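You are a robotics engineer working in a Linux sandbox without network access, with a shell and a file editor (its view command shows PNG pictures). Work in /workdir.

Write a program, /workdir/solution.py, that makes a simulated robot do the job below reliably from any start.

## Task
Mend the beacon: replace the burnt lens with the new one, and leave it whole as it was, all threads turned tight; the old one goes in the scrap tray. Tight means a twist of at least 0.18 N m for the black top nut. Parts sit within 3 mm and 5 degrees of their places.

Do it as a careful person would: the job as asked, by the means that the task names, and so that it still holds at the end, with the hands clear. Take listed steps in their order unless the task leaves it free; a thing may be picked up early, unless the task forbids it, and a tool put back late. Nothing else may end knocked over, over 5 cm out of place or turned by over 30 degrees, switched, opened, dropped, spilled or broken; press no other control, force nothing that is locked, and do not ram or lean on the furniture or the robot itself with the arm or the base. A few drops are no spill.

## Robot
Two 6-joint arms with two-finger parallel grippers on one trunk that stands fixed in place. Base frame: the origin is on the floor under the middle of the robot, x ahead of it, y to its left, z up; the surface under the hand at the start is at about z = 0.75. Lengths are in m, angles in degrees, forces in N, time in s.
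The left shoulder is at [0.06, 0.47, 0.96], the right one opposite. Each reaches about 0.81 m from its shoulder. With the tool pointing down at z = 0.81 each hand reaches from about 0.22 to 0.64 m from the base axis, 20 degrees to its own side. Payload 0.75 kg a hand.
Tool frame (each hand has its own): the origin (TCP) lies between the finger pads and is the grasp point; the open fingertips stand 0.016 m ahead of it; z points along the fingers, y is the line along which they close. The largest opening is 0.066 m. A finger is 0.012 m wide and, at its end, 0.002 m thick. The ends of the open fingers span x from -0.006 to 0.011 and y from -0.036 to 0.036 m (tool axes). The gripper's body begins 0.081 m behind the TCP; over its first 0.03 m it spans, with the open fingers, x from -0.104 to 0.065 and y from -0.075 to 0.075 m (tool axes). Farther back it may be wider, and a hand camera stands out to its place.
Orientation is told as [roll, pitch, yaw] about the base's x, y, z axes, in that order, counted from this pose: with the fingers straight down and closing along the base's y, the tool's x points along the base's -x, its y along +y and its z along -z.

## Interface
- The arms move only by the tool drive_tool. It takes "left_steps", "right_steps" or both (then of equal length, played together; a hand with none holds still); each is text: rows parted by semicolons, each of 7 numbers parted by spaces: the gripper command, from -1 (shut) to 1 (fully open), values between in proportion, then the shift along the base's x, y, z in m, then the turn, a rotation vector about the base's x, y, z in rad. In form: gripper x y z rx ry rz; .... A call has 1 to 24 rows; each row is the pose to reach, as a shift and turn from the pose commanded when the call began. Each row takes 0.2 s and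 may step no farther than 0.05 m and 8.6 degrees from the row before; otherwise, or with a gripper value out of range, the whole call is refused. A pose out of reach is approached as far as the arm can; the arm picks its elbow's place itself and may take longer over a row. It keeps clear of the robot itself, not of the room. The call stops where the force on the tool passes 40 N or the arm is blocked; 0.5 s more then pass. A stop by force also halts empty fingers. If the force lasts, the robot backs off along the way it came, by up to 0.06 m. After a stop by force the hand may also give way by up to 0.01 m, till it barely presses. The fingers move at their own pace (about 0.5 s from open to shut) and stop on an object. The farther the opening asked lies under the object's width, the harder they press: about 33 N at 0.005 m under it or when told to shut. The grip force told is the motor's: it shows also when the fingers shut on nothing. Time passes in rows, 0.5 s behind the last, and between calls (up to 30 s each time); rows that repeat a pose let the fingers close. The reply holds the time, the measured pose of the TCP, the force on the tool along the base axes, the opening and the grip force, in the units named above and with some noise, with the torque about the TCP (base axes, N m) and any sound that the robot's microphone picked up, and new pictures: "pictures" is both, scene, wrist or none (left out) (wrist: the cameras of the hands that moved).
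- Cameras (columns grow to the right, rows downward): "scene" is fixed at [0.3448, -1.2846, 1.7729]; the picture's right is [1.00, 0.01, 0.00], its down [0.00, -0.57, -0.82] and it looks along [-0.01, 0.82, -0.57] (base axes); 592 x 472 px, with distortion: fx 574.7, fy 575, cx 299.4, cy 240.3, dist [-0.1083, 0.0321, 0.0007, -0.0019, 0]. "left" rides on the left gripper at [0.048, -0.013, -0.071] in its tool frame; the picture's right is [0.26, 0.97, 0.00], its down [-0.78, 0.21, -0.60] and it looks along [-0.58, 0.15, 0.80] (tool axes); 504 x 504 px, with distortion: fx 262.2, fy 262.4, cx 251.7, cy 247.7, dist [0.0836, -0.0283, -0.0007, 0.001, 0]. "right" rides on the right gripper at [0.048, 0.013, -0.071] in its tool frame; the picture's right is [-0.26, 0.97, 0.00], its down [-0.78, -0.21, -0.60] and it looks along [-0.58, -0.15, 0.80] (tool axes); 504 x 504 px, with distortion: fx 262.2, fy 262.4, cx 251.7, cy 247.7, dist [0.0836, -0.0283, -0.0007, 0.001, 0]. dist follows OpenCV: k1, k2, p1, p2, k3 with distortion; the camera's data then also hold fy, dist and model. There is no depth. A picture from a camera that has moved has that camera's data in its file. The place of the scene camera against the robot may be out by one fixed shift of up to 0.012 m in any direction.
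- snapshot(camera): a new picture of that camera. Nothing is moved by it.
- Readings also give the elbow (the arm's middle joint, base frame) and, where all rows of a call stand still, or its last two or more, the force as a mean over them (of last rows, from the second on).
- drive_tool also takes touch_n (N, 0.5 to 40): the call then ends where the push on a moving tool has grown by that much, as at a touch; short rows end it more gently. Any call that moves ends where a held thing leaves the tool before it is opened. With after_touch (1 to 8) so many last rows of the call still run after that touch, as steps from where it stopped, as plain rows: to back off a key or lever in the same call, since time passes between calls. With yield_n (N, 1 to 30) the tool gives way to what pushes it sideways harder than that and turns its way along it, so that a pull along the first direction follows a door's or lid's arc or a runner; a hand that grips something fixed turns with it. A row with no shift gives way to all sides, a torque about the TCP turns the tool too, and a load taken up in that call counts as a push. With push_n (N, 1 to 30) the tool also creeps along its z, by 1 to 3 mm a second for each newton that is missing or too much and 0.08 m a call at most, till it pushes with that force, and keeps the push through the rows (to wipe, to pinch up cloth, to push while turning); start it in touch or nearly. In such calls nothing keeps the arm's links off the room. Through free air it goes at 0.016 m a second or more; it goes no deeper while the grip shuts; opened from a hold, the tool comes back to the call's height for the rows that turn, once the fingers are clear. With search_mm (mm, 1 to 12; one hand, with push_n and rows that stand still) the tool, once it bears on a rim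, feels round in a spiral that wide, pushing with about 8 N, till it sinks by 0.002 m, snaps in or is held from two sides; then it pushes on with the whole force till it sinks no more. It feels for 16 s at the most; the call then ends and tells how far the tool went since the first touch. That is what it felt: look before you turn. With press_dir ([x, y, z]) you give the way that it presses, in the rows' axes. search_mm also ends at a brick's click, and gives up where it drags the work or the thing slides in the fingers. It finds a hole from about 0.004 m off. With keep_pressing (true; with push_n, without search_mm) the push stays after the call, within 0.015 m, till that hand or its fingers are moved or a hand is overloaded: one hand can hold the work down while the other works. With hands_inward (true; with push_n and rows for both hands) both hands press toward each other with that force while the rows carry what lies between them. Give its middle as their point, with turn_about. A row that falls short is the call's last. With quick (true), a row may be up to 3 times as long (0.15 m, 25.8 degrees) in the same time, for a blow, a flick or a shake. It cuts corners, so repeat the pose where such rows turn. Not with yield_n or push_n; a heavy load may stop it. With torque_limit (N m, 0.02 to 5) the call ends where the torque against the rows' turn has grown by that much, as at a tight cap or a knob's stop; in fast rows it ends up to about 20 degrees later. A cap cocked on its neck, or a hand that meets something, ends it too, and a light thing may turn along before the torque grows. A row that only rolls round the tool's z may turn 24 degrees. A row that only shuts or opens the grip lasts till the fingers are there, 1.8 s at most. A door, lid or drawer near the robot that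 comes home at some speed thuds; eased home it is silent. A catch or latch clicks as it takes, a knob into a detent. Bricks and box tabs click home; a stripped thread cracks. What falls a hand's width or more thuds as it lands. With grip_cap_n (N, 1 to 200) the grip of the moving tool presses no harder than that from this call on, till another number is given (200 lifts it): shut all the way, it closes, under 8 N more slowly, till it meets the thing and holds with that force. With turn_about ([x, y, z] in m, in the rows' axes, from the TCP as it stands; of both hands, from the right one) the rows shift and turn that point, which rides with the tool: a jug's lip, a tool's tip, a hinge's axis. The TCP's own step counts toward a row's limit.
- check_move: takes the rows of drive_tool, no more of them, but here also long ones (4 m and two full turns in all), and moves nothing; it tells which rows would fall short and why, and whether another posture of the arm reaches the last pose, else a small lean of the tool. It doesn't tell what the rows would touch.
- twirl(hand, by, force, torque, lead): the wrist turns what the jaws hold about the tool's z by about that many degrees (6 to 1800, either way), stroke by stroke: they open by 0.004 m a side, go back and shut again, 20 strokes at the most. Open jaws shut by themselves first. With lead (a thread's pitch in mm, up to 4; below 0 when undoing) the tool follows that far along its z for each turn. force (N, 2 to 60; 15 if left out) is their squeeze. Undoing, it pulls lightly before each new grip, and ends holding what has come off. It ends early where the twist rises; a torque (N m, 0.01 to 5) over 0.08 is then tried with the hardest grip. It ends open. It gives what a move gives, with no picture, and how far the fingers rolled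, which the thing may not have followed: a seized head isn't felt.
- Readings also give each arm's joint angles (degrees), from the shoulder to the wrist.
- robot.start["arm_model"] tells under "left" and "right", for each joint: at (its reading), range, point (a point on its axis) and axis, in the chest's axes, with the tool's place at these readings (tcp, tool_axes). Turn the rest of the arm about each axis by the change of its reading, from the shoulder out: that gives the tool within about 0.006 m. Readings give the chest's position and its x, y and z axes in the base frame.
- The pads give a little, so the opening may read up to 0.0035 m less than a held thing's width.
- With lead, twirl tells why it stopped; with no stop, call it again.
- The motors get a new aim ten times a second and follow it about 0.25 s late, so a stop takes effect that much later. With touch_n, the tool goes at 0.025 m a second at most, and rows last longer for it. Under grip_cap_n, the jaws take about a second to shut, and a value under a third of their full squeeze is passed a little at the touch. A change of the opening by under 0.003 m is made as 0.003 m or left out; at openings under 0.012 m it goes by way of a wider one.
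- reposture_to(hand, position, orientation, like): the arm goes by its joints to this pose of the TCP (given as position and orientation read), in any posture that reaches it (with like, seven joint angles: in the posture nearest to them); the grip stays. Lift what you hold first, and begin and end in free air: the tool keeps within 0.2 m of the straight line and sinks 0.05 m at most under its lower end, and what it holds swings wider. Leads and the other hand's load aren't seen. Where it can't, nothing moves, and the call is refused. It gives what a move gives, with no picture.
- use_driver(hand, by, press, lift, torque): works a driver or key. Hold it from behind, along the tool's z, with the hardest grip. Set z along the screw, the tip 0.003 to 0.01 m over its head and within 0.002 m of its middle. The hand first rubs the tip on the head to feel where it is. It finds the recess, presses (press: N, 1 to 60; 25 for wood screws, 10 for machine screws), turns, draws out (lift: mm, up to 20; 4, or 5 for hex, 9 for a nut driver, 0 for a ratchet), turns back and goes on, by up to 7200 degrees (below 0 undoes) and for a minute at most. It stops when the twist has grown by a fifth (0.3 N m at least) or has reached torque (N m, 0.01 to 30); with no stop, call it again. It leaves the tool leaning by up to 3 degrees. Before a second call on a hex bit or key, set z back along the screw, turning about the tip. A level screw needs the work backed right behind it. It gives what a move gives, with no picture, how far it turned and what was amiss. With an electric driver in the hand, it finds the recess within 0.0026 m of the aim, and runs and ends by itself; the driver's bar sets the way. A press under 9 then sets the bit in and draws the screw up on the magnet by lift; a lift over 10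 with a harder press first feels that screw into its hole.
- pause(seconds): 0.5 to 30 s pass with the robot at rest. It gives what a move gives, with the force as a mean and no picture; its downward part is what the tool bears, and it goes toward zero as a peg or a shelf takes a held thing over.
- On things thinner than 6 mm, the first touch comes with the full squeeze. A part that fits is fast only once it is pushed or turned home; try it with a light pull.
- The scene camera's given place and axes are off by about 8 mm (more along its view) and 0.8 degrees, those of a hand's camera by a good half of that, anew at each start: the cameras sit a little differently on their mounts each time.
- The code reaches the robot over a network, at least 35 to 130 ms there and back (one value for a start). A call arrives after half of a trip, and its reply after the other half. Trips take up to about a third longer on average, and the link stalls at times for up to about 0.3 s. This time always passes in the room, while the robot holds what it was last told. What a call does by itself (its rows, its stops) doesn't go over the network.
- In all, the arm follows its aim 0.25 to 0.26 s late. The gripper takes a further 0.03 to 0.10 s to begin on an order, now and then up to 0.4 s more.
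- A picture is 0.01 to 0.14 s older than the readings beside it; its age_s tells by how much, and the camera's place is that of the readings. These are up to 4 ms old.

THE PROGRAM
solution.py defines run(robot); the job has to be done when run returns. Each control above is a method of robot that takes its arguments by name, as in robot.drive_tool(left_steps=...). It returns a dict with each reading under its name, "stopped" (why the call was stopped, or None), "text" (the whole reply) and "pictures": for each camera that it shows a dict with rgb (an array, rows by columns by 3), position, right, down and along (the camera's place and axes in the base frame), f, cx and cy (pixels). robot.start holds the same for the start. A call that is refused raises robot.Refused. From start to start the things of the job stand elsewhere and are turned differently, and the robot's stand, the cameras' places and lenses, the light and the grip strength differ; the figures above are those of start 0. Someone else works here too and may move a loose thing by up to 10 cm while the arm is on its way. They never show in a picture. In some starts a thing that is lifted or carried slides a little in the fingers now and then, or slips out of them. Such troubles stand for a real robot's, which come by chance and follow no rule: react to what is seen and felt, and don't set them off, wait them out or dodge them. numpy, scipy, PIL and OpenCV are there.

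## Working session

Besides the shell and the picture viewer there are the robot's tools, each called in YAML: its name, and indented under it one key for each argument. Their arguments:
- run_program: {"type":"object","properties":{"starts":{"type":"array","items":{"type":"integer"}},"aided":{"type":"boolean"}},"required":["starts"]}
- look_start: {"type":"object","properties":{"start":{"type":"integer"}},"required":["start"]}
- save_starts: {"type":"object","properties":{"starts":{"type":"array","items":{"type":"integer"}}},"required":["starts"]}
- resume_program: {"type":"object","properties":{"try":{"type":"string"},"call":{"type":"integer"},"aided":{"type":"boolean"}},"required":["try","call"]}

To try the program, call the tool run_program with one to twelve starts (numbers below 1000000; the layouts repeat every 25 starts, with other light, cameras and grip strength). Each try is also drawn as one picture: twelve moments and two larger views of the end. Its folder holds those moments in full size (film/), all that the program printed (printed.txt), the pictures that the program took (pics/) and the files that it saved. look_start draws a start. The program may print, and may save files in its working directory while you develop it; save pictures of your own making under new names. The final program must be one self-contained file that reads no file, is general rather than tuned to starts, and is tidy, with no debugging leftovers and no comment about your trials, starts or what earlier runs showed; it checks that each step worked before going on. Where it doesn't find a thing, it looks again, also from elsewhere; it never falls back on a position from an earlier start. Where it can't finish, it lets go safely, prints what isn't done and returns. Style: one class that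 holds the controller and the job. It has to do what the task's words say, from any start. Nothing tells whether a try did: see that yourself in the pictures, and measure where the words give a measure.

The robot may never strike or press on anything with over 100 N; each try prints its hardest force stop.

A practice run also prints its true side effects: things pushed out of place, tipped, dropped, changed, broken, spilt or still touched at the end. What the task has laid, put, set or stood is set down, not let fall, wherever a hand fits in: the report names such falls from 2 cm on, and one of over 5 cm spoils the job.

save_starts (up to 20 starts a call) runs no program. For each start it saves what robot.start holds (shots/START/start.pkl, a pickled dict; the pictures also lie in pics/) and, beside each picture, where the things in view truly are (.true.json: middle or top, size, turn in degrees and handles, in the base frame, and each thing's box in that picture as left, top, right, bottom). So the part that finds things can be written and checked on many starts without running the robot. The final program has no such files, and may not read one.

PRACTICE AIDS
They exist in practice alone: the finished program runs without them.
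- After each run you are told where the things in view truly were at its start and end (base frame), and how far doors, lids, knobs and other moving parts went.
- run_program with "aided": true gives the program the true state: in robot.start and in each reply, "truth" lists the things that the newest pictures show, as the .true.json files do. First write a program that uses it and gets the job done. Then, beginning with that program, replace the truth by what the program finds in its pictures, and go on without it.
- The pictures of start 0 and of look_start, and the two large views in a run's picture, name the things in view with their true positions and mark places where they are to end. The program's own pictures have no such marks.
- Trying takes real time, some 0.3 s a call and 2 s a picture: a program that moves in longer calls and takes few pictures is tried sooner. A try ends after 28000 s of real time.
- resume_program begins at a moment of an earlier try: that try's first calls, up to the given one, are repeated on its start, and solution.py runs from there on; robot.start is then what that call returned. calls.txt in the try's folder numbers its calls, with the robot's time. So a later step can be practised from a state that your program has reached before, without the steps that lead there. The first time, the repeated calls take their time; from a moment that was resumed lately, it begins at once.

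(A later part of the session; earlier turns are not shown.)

```bash
cd /workdir && ls && wc -l dev/*.py && cat dev/core.py
```

```text
dev
pics
runs
shots
solution.py
start0
summ.py
v
   36 dev/base.py
  521 dev/core.py
   40 dev/dbg.py
   20 dev/e1.py
   36 dev/e10.py
   21 dev/e11.py
   27 dev/e12.py
   19 dev/e2.py
   19 dev/e3.py
   15 dev/e4.py
   28 dev/e5.py
   12 dev/e6.py
   26 dev/e7.py
   39 dev/e8.py
   11 dev/e9.py
   41 dev/h1.py
   24 dev/kin.py
   13 dev/mont.py
   12 dev/off.py
   14 dev/t1.py
   14 dev/t2.py
   18 dev/t3.py
    9 dev/t4.py
   21 dev/t5.py
   62 dev/t6.py
   39 dev/t7.py
   11 dev/t8.py
  135 dev/vis.py
 1283 total
from types import SimpleNamespace

import cv2
import numpy as np
from scipy.spatial.transform import Rotation

HANDS = ("left", "right")
TABLE = 0.75
UP = np.array([0.0, 0.0, 1.0])
TOOL_DOWN = np.diag([-1.0, 1.0, -1.0])
JOINTS = [0, 1, 3, 4, 5, 6]
DEAD_BAND = np.radians([0.38, 0.65, 0.48, 0.12, 0.2, 0.2])

PLATE_HALF, PLATE_LOW, PLATE_TOP, FLANGE_R = 0.055, 0.002, 0.012, 0.030
LENS_R, BAND, HOLE_R, ROD_R, ROD_TOP = 0.025, 0.003, 0.0037, 0.003, 0.166
NUT_R, NECK_R, NECK_H = 0.0137, 0.008, 0.011
HEIGHT = {"green": 0.032, "burnt": 0.032, "new": 0.032, "red": 0.032, "sounder": 0.024, "nut": 0.022}
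SOCKET_TOP = 0.036
FINGER_TIP = np.array([0.0033, 0.0, 0.016])
DARK, BRIGHT, COOL, PALE, ANY = range(5)


# ---- rigid motions

def pose(rotation=np.eye(3), position=(0, 0, 0)):
    out = np.eye(4)
    out[:3, :3], out[:3, 3] = rotation, position
    return out


def turn(vector):
    return Rotation.from_rotvec(vector).as_matrix()


def rotvec(rotation):
    return Rotation.from_matrix(rotation).as_rotvec()


def inverse(T):
    return pose(T[:3, :3].T, -T[:3, :3].T @ T[:3, 3])


def apply(T, points):
    return points @ T[:3, :3].T + T[:3, 3]


def nudge(x):
    return pose(turn(x[3:6]), x[:3])


def gap(goal, T):
    """Shift and turn, along the outer frame's axes, that lead from T to goal."""
    return np.r_[goal[:3, 3] - T[:3, 3], rotvec(goal[:3, :3] @ T[:3, :3].T)]


def shifted(T, shift):
    return pose(T[:3, :3], T[:3, 3] + shift)


def unit(v):
    return v / (np.linalg.norm(v, axis=-1, keepdims=True) + 1e-12)


def jacobian(function, x, h=1e-5):
    y = function(x)
    return y, np.stack([(function(x + step) - y) / h for step in h * np.eye(len(x))], 1)


# ---- arm kinematics

def forward(arm, q):
    """Tool pose and its Jacobian at joint angles q."""
    R, p, axes, points = np.eye(3), np.zeros(3), [], []
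    for axis, point, joint in zip(arm.axes, arm.points, turn(arm.axes * (q - arm.q0)[:, None])):
        axes.append(R @ axis)
        points.append(R @ point + p)
        p, R = p + R @ (point - joint @ point), R @ joint
    T = pose(R, p) @ arm.T0
    return T, np.vstack([np.cross(axes, T[:3, 3] - np.array(points)).T, np.transpose(axes)])


def backward(arm, goal, q):
    """Joint angles near q that bring the tool to goal."""
    for _ in range(40):
        T, J = forward(arm, q)
        miss = gap(goal, T)
        if abs(miss).max() < 1e-5:
            break
        step = np.linalg.solve(J.T @ J + 1e-5 * np.eye(6), J.T @ miss)
        q = q + step * min(1, 0.3 / abs(step).max())
    return q


# ---- cameras

def make_view(picture):
    u, _, vt = np.linalg.svd(np.array([picture[k] for k in ("right", "down", "along")], float).T)
    return SimpleNamespace(
        T=pose(u @ vt, picture["position"]), f=np.array([picture["f"], picture["fy"]]),
        centre=np.array([picture["cx"], picture["cy"]]), dist=np.array(picture["dist"], float),
        image=cv2.GaussianBlur(np.asarray(picture["rgb"], np.float32), (0, 0), 0.7),
        blind=np.zeros(np.shape(picture["rgb"])[:2], bool))


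def to_pixels(view, points):
    """Pixels of points given in the camera's frame."""
    a, b = np.moveaxis((points[..., :2] / np.maximum(points[..., 2:], 1e-3)).clip(-1.8, 1.8), -1, 0)
    k1, k2, p1, p2, k3 = view.dist
    r2 = np.minimum(a * a + b * b, 2.2)
    g = 1 + r2 * (k1 + r2 * (k2 + r2 * k3))
    return np.stack([a * g + 2 * p1 * a * b + p2 * (r2 + 2 * a * a),
                     b * g + 2 * p2 * a * b + p1 * (r2 + 2 * b * b)], -1) * view.f + view.centre


def to_rays(view, pixels):
    flat = (np.array(pixels, float).reshape(-1, 1, 2) - view.centre) / view.f
    x = cv2.undistortPoints(flat, np.eye(3), view.dist).reshape(-1, 2)
    return unit(np.c_[x, np.ones(len(x))])


def colours(view, pixels):
    flat = pixels.reshape(len(pixels), -1, 2).astype(np.float32)
    out = cv2.remap(view.image, flat[..., 0], flat[..., 1], cv2.INTER_LINEAR, borderMode=cv2.BORDER_REPLICATE)
    return out.reshape(*pixels.shape[:-1], 3)


def in_sight(view, pixels):
    h, w = view.blind.shape
    x, y = pixels[..., 0], pixels[..., 1]
    return (x > 4) & (y > 4) & (x < w - 5) & (y < h - 5) & \
        ~view.blind[y.clip(0, h - 1).astype(int), x.clip(0, w - 1).astype(int)]


def cover(view, points, margin=3):
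    """Marks the hull of these points (camera frame) as hiding what lies behind."""
    mask = np.zeros(view.blind.shape, np.uint8)
    cv2.fillConvexPoly(mask, cv2.convexHull(to_pixels(view, points).round().astype(np.int32)), 1)
    return cv2.dilate(mask, np.ones((2 * margin + 1,) * 2, np.uint8)) > 0


# ---- outlines: rows of point (3), tangent (3), outward direction (3), kind of contrast, group

def edge(points, tangent, outward, kind, group=0):
    out = np.empty((len(points), 11))
    out[:, :3], out[:, 3:6], out[:, 6:9], out[:, 9], out[:, 10] = points, tangent, outward, kind, group
    return out


def ring(n):
    a = np.arange(n) * 2 * np.pi / n
    return np.c_[np.cos(a), np.sin(a), 0 * a]


def rim(r, z, eye, side, kind, group=0, n=48):
    out = ring(n)
    points = r * out + z * UP
    facing = (unit((eye - points)[:, :2]) * out[:, :2]).sum(1)
    chosen = {"near": facing > 0.15, "far": facing < -0.1, "all": facing < 2}[side]
    return edge(points, np.cross(UP, out), out, kind, group)[chosen]


def flanks(r, low, high, eye, kind, group=0, n=6):
    reach = np.hypot(*eye[:2])
    a = np.repeat(np.arctan2(eye[1], eye[0]) + np.array([-1, 1]) * np.arccos(r / max(reach, r)), n)
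    out = np.c_[np.cos(a), np.sin(a), 0 * a]
    rows = edge(r * out + np.tile(np.linspace(low, high, n), 2)[:, None] * UP, UP, out, kind, group)
    return rows if reach > 1.1 * r else rows[:0]


def square(half, low, high, eye, kind, group=0, n=16):
    sides = []
    for out in ring(4):
        along = np.cross(UP, out)
        points = half * (out + np.linspace(-0.86, 0.86, n)[:, None] * along)
        sides.append(edge(points + (low if eye @ out > half else high) * UP, along, out, kind, group))
    return np.vstack(sides)


def unhidden(edges, eye, cylinders):
    """The edge points that none of the cylinders (radius, low, high; all about z) hides."""
    p = edges[:, :3]
    d = eye - p
    dz = np.where(abs(d[:, 2]) < 1e-9, 1e-9, d[:, 2])
    nearest = -(p[:, :2] * d[:, :2]).sum(1) / ((d[:, :2] ** 2).sum(1) + 1e-12)
    free = np.ones(len(p), bool)
    for r, low, high in cylinders:
        a, b = (low + 3e-4 - p[:, 2]) / dz, (high - 3e-4 - p[:, 2]) / dz
        first, last = np.maximum(np.minimum(a, b), 0), np.minimum(np.maximum(a, b), 1)
        passes = np.linalg.norm(p[:, :2] + np.clip(nearest, first, last)[:, None] * d[:, :2], axis=1)
        own = (np.hypot(p[:, 0], p[:, 1]) < r + 1e-4) & (p[:, 2] > low - 1e-3) & (p[:, 2] < high + 1e-3)
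        free &= (last <= first) | (passes > np.where(own, r - 2e-4, r + 1.5e-3))
    return edges[free]


def finger_outline(width):
    """The straight edges that both fingers show to their hand's camera, in the tool frame."""
    lines = (((-0.00155, 0.0, 0.016), (-0.364, 0.101, -1), np.linspace(0.002, 0.060, 20), (-1, -1, 0)),
             ((-0.00155, 0.0, 0.016), (1, 0, 0), np.linspace(0.002, 0.0077, 6), (0, -1, 1)),
             ((0.00816, 0.00203, 0.016), (0.203, 0.430, -1), np.linspace(0.003, 0.036, 14), (1, 1, 1)))
    return np.vstack([edge((start + steps[:, None] * along + [0, width / 2, 0]) * side, along * side, out * side, DARK)
                      for side in np.array([[1, 1, 1], [1, -1, 1]]) for start, along, steps, out in lines])


def finger_hulls(width):
    corners = np.array([(-0.002, 0, 0.016), (0.0085, 0, 0.016), (0.0085, 0.002, 0.016), (-0.026, 0.007, -0.052),
                        (0.021, 0.006, -0.045), (0.021, 0.03, -0.042), (-0.026, 0.03, -0.052)]) + [0, width / 2, 0]
    return corners, corners * [1, -1, 1]


def seat_height(stack):
    return SOCKET_TOP + sum(HEIGHT[name] for name in stack)


def beacon_outline(stack):
    """The beacon with these parts on its rod."""
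    top = seat_height([name for name in stack if name != "nut"])

    def outline(eye):
        edges = [square(PLATE_HALF, PLATE_LOW, PLATE_TOP, eye, COOL, 0), rim(FLANGE_R, PLATE_TOP, eye, "all", DARK, 1),
                 flanks(LENS_R, SOCKET_TOP + 0.004, top - 0.004, eye, ANY, 2, n=10)]
        solids = [(LENS_R, PLATE_TOP, top)]
        if "sounder" in stack:
            edges += [rim(LENS_R, top, eye, "far", BRIGHT, 3),
                      rim(LENS_R, top - HEIGHT["sounder"], eye, "near", BRIGHT, 4)]
        else:
            edges.append(rim(LENS_R, top, eye, "all", DARK, 3))
        if "nut" in stack:
            edges += [rim(NUT_R, top + HEIGHT["nut"], eye, "far", DARK, 5), rim(NUT_R, top + NECK_H, eye, "near", DARK, 6)]
            solids += [(NUT_R + 3e-4, top + NECK_H, top + HEIGHT["nut"]), (NECK_R, top, top + NECK_H)]
        else:
            solids.append((ROD_R, top, ROD_TOP))
        return unhidden(np.vstack(edges), eye, solids)
    return outline


def part_outline(name):
    """A loose lens, the sounder or the nut, standing on its frame's origin."""
    top = HEIGHT[name]

    def outline(eye):
        if name == "nut":
            return np.vstack([rim(NUT_R, top, eye, "far", DARK, 0), rim(NUT_R, NECK_H, eye, "near", DARK, 1)])
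        edges = [rim(HOLE_R, top, eye, "all", ANY, 4, n=16)]
        if name == "sounder":
            edges += [rim(LENS_R, top, eye, "far", ANY, 0), rim(LENS_R, 0, eye, "near", PALE, 1)]
        elif name == "burnt":
            edges += [rim(LENS_R, top, eye, "far", DARK, 0), rim(LENS_R, 0, eye, "near", DARK, 1)]
        else:
            edges += [rim(LENS_R, top, eye, "far", DARK, 0), rim(LENS_R, BAND, eye, "near", BRIGHT, 1),
                      rim(LENS_R, top - BAND, eye, "near", DARK, 3)]
        return np.vstack(edges)
    return outline


# ---- fitting outlines to a picture

def project(view, T, edges):
    """Pixels and outward normals of edges; T leads from their frame to the camera's."""
    at, ahead, outside = (to_pixels(view, apply(T, edges[:, :3] + 1e-4 * d)) for d in (0, edges[:, 3:6], edges[:, 6:9]))
    normals = unit((ahead - at)[:, ::-1] * [1, -1])
    return at, normals * np.sign(((outside - at) * normals).sum(1))[:, None]


def contrast(inside, outside, kind):
    a, b = inside.mean(-1), outside.mean(-1)
    level = (a + b) / 2 + 25
    warmer = (outside[..., 0] - outside[..., 2]) / (b + 25) - (inside[..., 0] - inside[..., 2]) / (a + 25)
    change = np.sqrt(((outside - inside) ** 2).mean(-1))
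    return np.choose(kind.astype(int), [(b - a) / level, (a - b) / level, warmer,
                                        (inside[..., 2] - outside[..., 2]) / level, change / level])


def find_edges(view, at, normals, kind, reach):
    """How far along each normal the matching edge lies, and how clear it is."""
    s = np.arange(-reach - 2, reach + 2.01, 0.5)
    line = at[:, None] + s[:, None] * normals[:, None]
    across = (normals[:, ::-1] * [1, -1])[:, None]
    profile = sum(colours(view, line + k * across) for k in (-1, 0, 1)) / 3
    g, s = contrast(profile[:, :-4], profile[:, 4:], kind[:, None]), s[2:-2]
    peaks = np.zeros_like(g)
    peaks[:, 1:-1] = np.where((g[:, 1:-1] >= g[:, :-2]) & (g[:, 1:-1] > g[:, 2:]), g[:, 1:-1], 0)
    best = np.argmax(np.minimum(peaks, 0.25 + 0.1 * peaks) * np.exp(-0.5 * (s / reach) ** 2), 1)
    rows = np.arange(len(at))
    near = profile[rows[:, None], (best[:, None] + np.arange(-3, 8)).clip(0, profile.shape[1] - 1)]
    step = near[:, -1] - near[:, 0]
    share = (((near - near[:, :1]) * step[:, None]).sum(-1) / ((step ** 2).sum(-1)[:, None] + 1e-6)).clip(0, 1)
    return s[best] + 2.75 - 0.5 * share.sum(1), peaks[rows, best]


def fit(view, outline, T, spread, reaches=(8, 5, 3, 2, 2)):
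    """Moves the pose T (thing to camera), within spread, till the outline lies on the picture's edges."""
    x, prior = np.zeros(6), np.diag(np.asarray(spread, float) ** -2)
    for reach in reaches:
        now = T @ nudge(x)
        edges = outline(inverse(now)[:3, 3])
        at, normals = project(view, now, edges)
        seen = in_sight(view, at)
        if seen.sum() < 12:
            return SimpleNamespace(T=T, score=0.0, count=0, share=0.0)
        edges, at, normals = edges[seen], at[seen], normals[seen]
        offset, clear = find_edges(view, at, normals, edges[:, 9], reach)
        found, trust = at + offset[:, None] * normals, np.clip(clear / 0.12, 0, 1) * (clear > 0.03)
        miss, J = jacobian(lambda x: ((to_pixels(view, apply(T @ nudge(x), edges[:, :3])) - found) * normals).sum(1), x)
        step = np.zeros(6)
        for i in range(6):
            weight = 4 * trust / (1 + ((miss + J @ step) / max(0.6, reach * 0.6 ** (i + 1))) ** 2) ** 2
            information = J.T @ (J * weight[:, None])
            step = -np.linalg.solve(information + prior, J.T @ (weight * miss) + prior @ x)
        x = x + step
    miss = miss + J @ step
    good = (abs(miss) < 1.2) & (trust > 0.3)
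    return SimpleNamespace(T=T @ nudge(x), score=good.mean(), count=good.sum(), share=seen.mean(),
                           covariance=np.linalg.inv(information + prior), edges=edges, good=good, miss=miss)


def best_shift(view, T, edges, shifts):
    """Of the shifts (camera frame), the one that lays the edges best on the picture, and its merit."""
    at, normals = project(view, T, edges)
    at = to_pixels(view, apply(T, edges[:, :3])[:, None] + shifts)
    normals = 2.0 * normals[:, None]
    merit = contrast(colours(view, at - normals), colours(view, at + normals), edges[:, 9:10]).clip(-0.1, 0.3)
    merit = np.where(in_sight(view, at), merit, 0.05).mean(0)
    return shifts[merit.argmax()], merit.max()


def grid(*axes):
    return np.stack(np.meshgrid(*axes, indexing="ij"), -1).reshape(-1, len(axes))


def swing_onto(view, T, edges, span, depths=(1.0,)):
    """Turns the pose about the camera, by up to span pixels, to where its edges match best."""
    middle = apply(T, edges[:, :3].mean(0))
    steps = np.arange(-span, span + 1, 2.0) * middle[2] / view.f[0]
    flat = np.c_[grid(steps, steps), np.zeros(len(steps) ** 2)]
    shift, merit = best_shift(view, T, edges, np.vstack([(middle + flat) * k - middle for k in depths]))
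    swing = pose(turn(np.cross(unit(middle), unit(middle + shift))))
    return swing @ shifted(T, unit(middle) * (np.linalg.norm(middle + shift) - np.linalg.norm(middle))), merit


def tool_rotation(heading, lean=0.0):
    """Fingers down, the camera looking toward heading; lean swings the fingertips that way."""
    return turn(heading * UP) @ turn([0, -lean, 0]) @ TOOL_DOWN


class BeaconRepair:
    def __init__(self, robot):
        self.robot = robot
        self.arms = {hand: self.make_arm(hand) for hand in HANDS}
        self.read(robot.start)
        # Per arm six joint offsets and a shift of its foot, then the beacon's x, y and turn.
        self.state = np.zeros(21)
        spread = np.r_[np.radians([1.2, 1.0, 1.2, 3.0, 2.5, 3.0]), 0.004, 0.004, 0.004]
        self.covariance = np.diag(np.r_[spread, spread, 0.05, 0.05, 0.5] ** 2)
        self.beacon_foot = TABLE
        self.stack = ["green", "burnt", "red", "sounder", "nut"]

    def make_arm(self, hand):
        start = self.robot.start
        model, chest = start["arm_model"][hand], np.array(start["chest position"])
        u, _, vt = np.linalg.svd(np.array(model["tool_axes"]).T)
        T0 = pose(u @ vt, chest + model["tcp"])
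        first = 9 * HANDS.index(hand)
        return SimpleNamespace(
            hand=hand, q0=np.radians(model["at"])[JOINTS], limits=np.radians(np.add(model["range"], [2, -2]))[JOINTS],
           
            points=np.array(model["point"])[JOINTS] + chest, axes=unit(np.array(model["axis"])[JOINTS]), T0=T0,
            mount=inverse(T0) @ make_view(start["pictures"][hand]).T, errors=slice(first, first + 9),
            sag=np.radians([0, -0.6, -0.3, 0, -0.45, 0]), command=None, grip=1.0, held=None)

    # ---- readings and the calibrated arm

    def read(self, reply):
        for hand, arm in self.arms.items():
            rotation = Rotation.from_euler("xyz", reply[f"{hand}_orientation"], degrees=True).as_matrix()
            q = np.radians(reply[f"{hand}_joint angles"])[JOINTS]
            T, J = forward(arm, q)
            weight = np.r_[[1e4] * 3, [2e3] * 3]
            miss = weight * gap(pose(rotation @ TOOL_DOWN, reply[f"{hand}_position"]), T)
            J = weight[:, None] * J
            arm.q = q + np.linalg.solve(J.T @ J + 500.0 ** 2 * np.eye(6), J.T @ miss)
            arm.width, arm.force = reply[f"{hand}_width"], np.array(reply[f"{hand}_contact_force"])
        return reply

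    def tool(self, arm, q=None, state=None):
        """Where the tool truly is at joint readings q."""
        errors = (self.state if state is None else state)[arm.errors]
        return shifted(forward(arm, (arm.q if q is None else q) + errors[:6])[0], errors[6:])

    def joints_for(self, arm, goal, q=None):
        errors = self.state[arm.errors]
        return backward(arm, shifted(goal, -errors[6:]), (arm.q if q is None else q) + errors[:6]) - errors[:6]

    def beacon(self, state=None):
        x, y, yaw = (self.state if state is None else state)[18:]
        return pose(turn(yaw * UP), [x, y, self.beacon_foot])

    # ---- moving

    def anchor(self, arm):
        """Commands the pose that the arm is in, so that the commanded pose is known exactly."""
        arm.command = forward(arm, arm.q + arm.sag)[0]
        angles = Rotation.from_matrix(arm.command[:3, :3] @ TOOL_DOWN).as_euler("xyz", degrees=True)
        self.read(self.robot.reposture_to(hand=arm.hand, position=arm.command[:3, 3].tolist(),
                                          orientation=angles.tolist(), like=np.insert(np.degrees(arm.q), 2, 0).tolist()))

    def drive(self, arm, track, grip=None, **options):
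        """Sends the joints along track, each led by its sag and dead band so that friction doesn't hold it back."""
        if grip is not None:
            arm.grip = grip
        for first in range(0, len(track), 24):
            before = last = arm.q
            slack, aims = backward(arm, arm.command, before) - before - arm.sag, [arm.command]
            for q in np.clip(track[first:first + 24], *arm.limits.T):
                way = np.where(abs(q - last) > 2e-4, np.sign(q - last), 0)
                slack = np.where(way != 0, way * np.clip(way * slack, 0.9 * DEAD_BAND, 1.3 * DEAD_BAND), slack)
                last = np.where(way != 0, q, last)
                aims.append(forward(arm, last + slack + arm.sag)[0])
            text = ";".join(" ".join(f"{v:.6f}" for v in (arm.grip, *gap(aim, arm.command))) for aim in aims[1:])
            reply = self.read(self.robot.drive_tool(**{f"{arm.hand}_steps": text}, **options))
            if reply["stopped"] or "push_n" in options:
                arm.command = self.command_after_stop(arm, aims, reply["text"], "push_n" in options)
                break
            arm.command = aims[-1]
            lag, moved = last + slack + arm.sag - arm.q, arm.q - before
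            slid = (abs(moved) > np.radians(0.1)) & (moved * slack > 0) & (moved * (last - before) > 0)
            arm.sag = np.where(slid, 0.35 * arm.sag + 0.65 * (lag - np.sign(moved) * DEAD_BAND), arm.sag)
            arm.sag = arm.sag.clip(lag - 1.3 * DEAD_BAND, lag + 1.3 * DEAD_BAND)
        return reply

    def command_after_stop(self, arm, aims, text, pushed):
        now = forward(arm, arm.q)[0]
        if "now the measured one" in text:
            return now
        passed = [pose(turn(t * gap(b, a)[3:]) @ a[:3, :3], a[:3, 3] + t * gap(b, a)[:3])
                  for a, b in zip(aims, aims[1:]) for t in np.linspace(0, 1, 9)]
        nearest = min(passed, key=lambda T: np.linalg.norm(gap(T, now) * [1, 1, 1, 0.05, 0.05, 0.05]))
        return shifted(nearest, pushed * nearest[:3, 2] * (nearest[:3, 2] @ gap(now, nearest)[:3]))

    def line(self, arm, goal, pace=0.025):
        """Joint track that takes the tool straight to goal, easing in and out."""
        start, end = self.tool(arm), self.joints_for(arm, goal)
        n = int(1.5 * max(np.linalg.norm(gap(goal, start)[:3]) / pace, np.linalg.norm(end - arm.q) / 0.09)) + 1
        track = []
        for t in np.linspace(0, 1, n + 1)[1:]:
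            t = t * t * (3 - 2 * t)
            q = arm.q + t * (end - arm.q)
            position = start[:3, 3] + t * (goal[:3, 3] - start[:3, 3])
            track.append(self.joints_for(arm, pose(self.tool(arm, q)[:3, :3], position), q))
        return track

    def move(self, arm, goal, pace=0.025, **options):
        return self.drive(arm, self.line(arm, goal, pace), **options)

    def set_grip(self, arm, grip, **options):
        return self.drive(arm, [arm.q] * 3, grip=grip, **options)

    # ---- looking

    def calibrate_camera(self, arm, view):
        """Finds how the camera sits on its mount from the outline of the fingers."""
        edges, T = finger_outline(arm.width), inverse(arm.mount)
        across, deep = np.arange(-0.012, 0.0121, 0.001), np.arange(-0.021, 0.0211, 0.0015)
        shift, _ = best_shift(view, T, edges[edges[:, 2] > -0.01], grid(across, across, deep) @ T[:3, :3].T)
        result = fit(view, lambda eye: edges, shifted(T, shift), [0.004] * 3 + [0.005] * 3)
        if result.score > 0.7:
            arm.mount = inverse(result.T)
        return result

    def hand_view(self, arm, picture):
        view = make_view(picture)
        view.arm, view.q, view.T = arm, arm.q, self.tool(arm) @ arm.mount
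        for hull in finger_hulls(arm.width):
            view.blind |= cover(view, apply(inverse(arm.mount), hull))
        return view

    def look(self, arm):
        return self.hand_view(arm, self.robot.snapshot(camera=arm.hand)["pictures"][arm.hand])

    def see_beacon(self, view, span=0, yaws=(0,)):
        outline = beacon_outline(self.stack)
        guesses = [(inverse(view.T) @ self.beacon() @ pose(turn(yaw * UP)), 0) for yaw in yaws]
        if span:
            guesses = [swing_onto(view, T, outline(inverse(T)[:3, 3]), span, (0.94, 1, 1.06)) for T, _ in guesses]
        T = max(guesses, key=lambda guess: guess[1])[0]
        return fit(view, outline, T, [0.02] * 3 + [0.1] * 3, (10, 8, 5, 3, 2, 2))

    def learn(self, view, seen):
        """Refines the arm's errors and the beacon's place from a fit of the beacon."""
        def miss(state):
            expected = inverse(self.tool(view.arm, view.q, state) @ view.arm.mount) @ self.beacon(state)
            return gap(inverse(seen.T) @ expected, np.eye(4))
        noise = 4 * seen.covariance + np.diag([3e-4] * 3 + [1e-3] * 3) ** 2
        state = self.state
        for _ in range(3):
            y, H = jacobian(miss, state)
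            gain = self.covariance @ H.T @ np.linalg.inv(H @ self.covariance @ H.T + noise)
            state = self.state - gain @ (y + H @ (self.state - state))
        self.state, self.covariance = state, self.covariance - gain @ H @ self.covariance
        view.T = self.tool(view.arm, view.q) @ view.arm.mount
        return miss(state)

    def see_part(self, view, name, T, span=0, spread=(0.01, 0.06)):
        """Fits a part that is expected at the pose T (base frame)."""
        outline, T = part_outline(name), inverse(view.T) @ T
        if span:
            T = swing_onto(view, T, outline(inverse(T)[:3, 3]), span, (0.92, 1, 1.08))[0]
        return fit(view, outline, T, [spread[0]] * 3 + [spread[1]] * 2 + [1e-4], (10, 8, 5, 3, 2, 2))

    def loosen(self, shift, twist):
        self.covariance[18:, 18:] += np.diag([shift, shift, twist]) ** 2

    def aim(self, arm, point, target, within=0.0003, tries=8):
        """Swings point (tool frame) over target with the wrist alone, whose joints make the finest steps."""
        for _ in range(tries):
            miss, J = jacobian(lambda q: (apply(self.tool(arm, q), point) - target)[:2], arm.q)
            if np.linalg.norm(miss) < within:
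                return True
            step = np.r_[0, 0, 0, -0.8 * np.linalg.solve(J[:, 3:5], miss), 0]
            step[5] = -(forward(arm, arm.q)[1][5] @ step) / forward(arm, arm.q)[1][5, 5]
            self.drive(arm, [arm.q + step * (abs(step) > [0, 0, 0, 0, 0, 0.02])])
        return False
```

```bash
cd /workdir && cat dev/dbg.py dev/h1.py dev/e12.py dev/off.py dev/sh.sh
```

```text
# ======== development harness
import pickle, os, sys, traceback
np.set_printoptions(suppress=True, precision=2, linewidth=220, floatmode='fixed', sign=' ')
LOG = open('dev.txt', 'w')
def log(*a): print(*a, file=LOG, flush=True)
class Rec:
    def __init__(s, robot): s.r = robot; s.start = robot.start; s.Refused = robot.Refused; s.log = [('start', {}, robot.start)]; s.n = 0; s.truth = {}
    def __getattr__(s, name):
        if name.startswith('__'): raise AttributeError(name)
        def f(**k):
            s.n += 1
            o = getattr(s.r, name)(**k); s.log.append((name, k, o))
            for t in o.get('truth', []): s.truth[t['name']] = t
            extra = [l for l in o['text'].split('\n') if not l.startswith(('left', 'right', 'chest', 't:', 'taken', 'truth'))]
            if extra or name not in ('drive_tool', 'snapshot'): log(f'   #{s.n} {name}', {a: b for a, b in k.items() if 'steps' not in a}, extra)
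            return o
        return f
def overlay(view, fits, name, k=2):
    im = cv2.resize((255 * (view.image.clip(0, 255) / 255.) ** .75).astype(np.uint8), None, fx=k, fy=k, interpolation=cv2.INTER_CUBIC)
    for f in fits:
        if f is None or not hasattr(f, 'edges'): continue
        for a, g in zip(to_pixels(view, apply(f.T, f.edges[:, :3])), f.good):
            cv2.circle(im, tuple(np.round((a + .5) * k - .5).astype(int)), 1, (0, 255, 255) if g else (255, 0, 255), -1)
    os.makedirs('ov', exist_ok=True); cv2.imwrite(f'ov/{name}.jpg', im[..., ::-1])
def mm(x): return np.asarray(x) * ([1e3] * 3 + [57.3] * 3)[:len(x)]
def wrap(body):
    def run(robot):
        r = Rec(robot)
        if robot.start['t'] < 0.01: j = BeaconRepair(r)
        else:
            j = BeaconRepair.__new__(BeaconRepair); j.__dict__.update(pickle.load(open(RESUME, 'rb'))); j.robot = r
            j.read(r.pause(seconds=0.5))
        try: body(r, j)
        except Exception: log(traceback.format_exc())
        finally:
            pickle.dump(r.log, open('log.pkl', 'wb')); save(j, 'job.pkl'); log('calls', r.n)
    return run
def save(j, name): pickle.dump({k: v for k, v in j.__dict__.items() if k != 'robot'}, open(name, 'wb'))
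class H:
    def __init__(s,r,j): s.r,s.j,s.a=r,j,j.arms['left']
    def tr(s,*names): log('   T',[(t['name'][-10:],t['centre'],t['yaw'],t['tilt']) for t in s.r.truth.values() if any(n in t['name'] for n in names+('base',))])
    def foot(s): return apply(s.j.tool(s.a),s.a.held[:3,3])-s.j.beacon()[:3,3]
    def st(s,m): log(m,s.r.n,'foot',mm(s.foot()),'tilt',np.degrees((s.j.tool(s.a)@s.a.held)[:2,2]),'w',s.a.width,'F',s.a.force)
    def see(s,span=0,name=None):
        j,a,r=s.j,s.a,s.r
        v=j.look(a); p=None
        if name:
            p=j.see_part(v,name,j.tool(a)@a.held,span=6,spread=(.004,.03)); a.held=a.mount@p.T
            R=NUT_R if name=='nut' else LENS_R
            v.blind|=cover(v,apply(p.T,np.vstack([R*ring(24),R*ring(24)+HEIGHT[name]*UP])))
        f=j.see_beacon(v,span); overlay(v,[f,p],r.n)
        log('  ',r.n,('held %.2f'%p.score,mm(a.held[:3,3]),np.degrees(a.held[:2,2])) if p else '','score %.2f'%f.score,mm(j.learn(v,f)) if f.score>.6 else '', mm(apply(inverse(f.T),p.T[:3,3])@j.beacon()[:3,:3].T) if p else '')
    def at(s,z,hd=0,lean=0,d=(0,0)): return pose(tool_rotation(hd,lean),s.j.beacon()[:3,3]+[*d,z])
    def pick(s,name,d,depth=.002):
        j,a,r=s.j,s.a,s.r
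        P=pose(position=j.beacon()[:3,3]+[*d,0]); h=HEIGHT[name]
        j.move(a,s.at(.23,d=d)); j.move(a,s.at(h+.04,d=d))
        v=j.look(a); p=j.see_part(v,name,P,30,(.01,.02)); overlay(v,[p],r.n); P=v.T@p.T; log('part %.2f'%p.score,mm(P[:3,3]-j.beacon()[:3,3]),np.degrees(P[:2,2]))
        T=pose(tool_rotation(0),P[:3,3]+(h-depth)*UP+[.0033,0,0]); j.move(a,T); j.aim(a,FINGER_TIP,P[:3,3],.0007)
        j.set_grip(a,-1,grip_cap_n=25); a.held=inverse(j.tool(a))@P; s.st('picked')
        j.move(a,s.at(.23,d=d)); s.see(name=name)
    def over(s,z,d=(0,0)):
        j,a=s.j,s.a
        R=turn(np.cross((j.tool(a)@a.held)[:3,2],UP))@(j.tool(a)@a.held)[:3,:3]
        return pose(R,j.beacon()[:3,3]+[*d,z])@inverse(a.held)
    def enter(s,name,off=0,by=.016):
        j,a,r=s.j,s.a,s.r
        j.move(a,s.over(.185,(off,0))); j.move(a,s.over(.173,(off,0)),pace=.005); s.st('hover'); j.loosen(.001,.01); s.see(name=name)
        n=r.n; j.aim(a,a.held[:3,3],j.beacon()[:3,3]+[off,0,0],.0006); s.st('aimed in %d'%(r.n-n))
        o=j.move(a,shifted(j.tool(a),-by*UP),pace=.003,touch_n=4); s.st('down')
        if o['stopped'] and s.foot()[2]>.164:
            o=j.drive(a,[a.q]*2,push_n=6,search_mm=4); s.st('searched')
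        j.loosen(.001,.01); s.see(name=name); s.tr(name)
    def seat(s,name):
        j,a,r=s.j,s.a,s.r
        z=seat_height(j.stack)
        if s.foot()[2]>z+.008: j.move(a,s.over(z+.005),pace=.01); s.st('low')
        o=j.move(a,shifted(j.tool(a),-.014*UP),pace=.003,touch_n=4); s.st('seated')
        j.set_grip(a,1); j.move(a,shifted(j.tool(a),(.23+.75-j.tool(a)[2,3])*UP)); j.stack.append(name); j.loosen(.002,.02); s.see(); s.tr(name)
def body(r,j):
    h=H(r,j); a=h.a
    for hd,b in j.arms.items(): j.calibrate_camera(b,make_view(r.start['pictures'][hd])); j.anchor(b)
    T={t['name']:t for t in r.start['truth']}; b=T['beacon base']; j.state[18:]=[*b['centre'][:2],np.radians(b['yaw'])]; j.beacon_foot=b['centre'][2]-.083
    j.move(j.arms['right'],pose(tool_rotation(0),[.25,-.38,1.08]))
    j.move(a,h.at(.27,-.5,.2)); h.see(40); j.move(a,h.at(.24,-.9,d=(.0,.03))); h.see(10); j.move(a,h.at(.21,.5,.1)); h.see(10)
    if j.beacon_foot>.76:
        def chk(*Ts):
            return r.r.check_move(left_steps=';'.join(' '.join('%.5f'%v for v in (1,*gap(T,a.command))) for T in Ts))['text']
        log(chk(a.command))
        for y in (.15,):
          for hd in (0,1.57,-2.9):
            for z in (.78,.84):
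                log(y,hd,z,chk(pose(tool_rotation(hd),[.36,y,1.0]),*[pose(tool_rotation(hd),[x,y,z]) for x in np.arange(.36,.17,-.02)])[:420])
        def rep(m,o): log(m,r.n,'tcp',mm(j.tool(a)[:3,3]-j.beacon()[:3,3]),'w',a.width,'F',a.force,np.degrees(a.sag)); h.tr('new')
        j.move(a,h.at(.20,-.8)); h.see(); j.move(a,h.at(.150,-.8),pace=.01); j.aim(a,FINGER_TIP,j.beacon()[:3,3],.0007); rep('shut',j.set_grip(a,-1))
        T0=j.tool(a)
        for i in range(3): rep('lift',j.move(a,shifted(T0,.012*UP),pace=.005))
        rep('pause',j.read(r.pause(seconds=1))); j.look(a)
        rep('aside',j.move(a,shifted(T0,[0,.12,.012]),pace=.01)); j.look(a)
        rep('down',j.move(a,shifted(T0,[0,.12,-.045]),pace=.004,touch_n=6)); j.anchor(a); rep('anchor',0)
        rep('open',j.set_grip(a,1)); j.move(a,shifted(j.tool(a),.1*UP)); r.snapshot(camera='scene')
    else:
        p=np.array(T['new lens']['centre'])
        for hd,ln in ((-1.2,0),(-1.2,.7)):
            R=tool_rotation(hd,ln); j.move(a,pose(R,p+[0,0,.22]-R[:,2]*.05)); j.move(a,pose(R,p-R[:,2]*.07+[0,0,.03])); j.look(a)
run=wrap(body)
import sys,pickle,os
sys.path.insert(0,'/workdir/dev')
src=open('/workdir/dev/core.py').read()+open('/workdir/dev/dbg.py').read().replace("LOG = open('dev.txt', 'w')","LOG = sys.stdout").replace("'ov'","'/workdir/v'").replace("f'ov/","f'/workdir/v/")
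exec(src)
def load(run,job='job.pkl'):
    L=pickle.load(open(f'/workdir/runs/{run}/log.pkl','rb'))
    j=BeaconRepair.__new__(BeaconRepair); j.__dict__.update(pickle.load(open(f'/workdir/runs/{run}/{job}','rb')))
    return L,j
def view_at(L,j,n,hand='left'):
    k=n
    while 'left_position' not in L[k][2]: k-=1
    j.read(L[k][2]); return j.hand_view(j.arms[hand],L[n][2]['pictures'][hand])
#!/bin/sh
# show the newest run's log
d=${1:-$(ls -d /workdir/runs/* | tail -1)}; echo $d
sed 's/the force on the tool changed by as much.*got/TOUCH/; s/array//g; s/np.float64//g; s/; the commanded pose is now the measured one//' $d/dev.txt | cut -c1-${2:-200}
```

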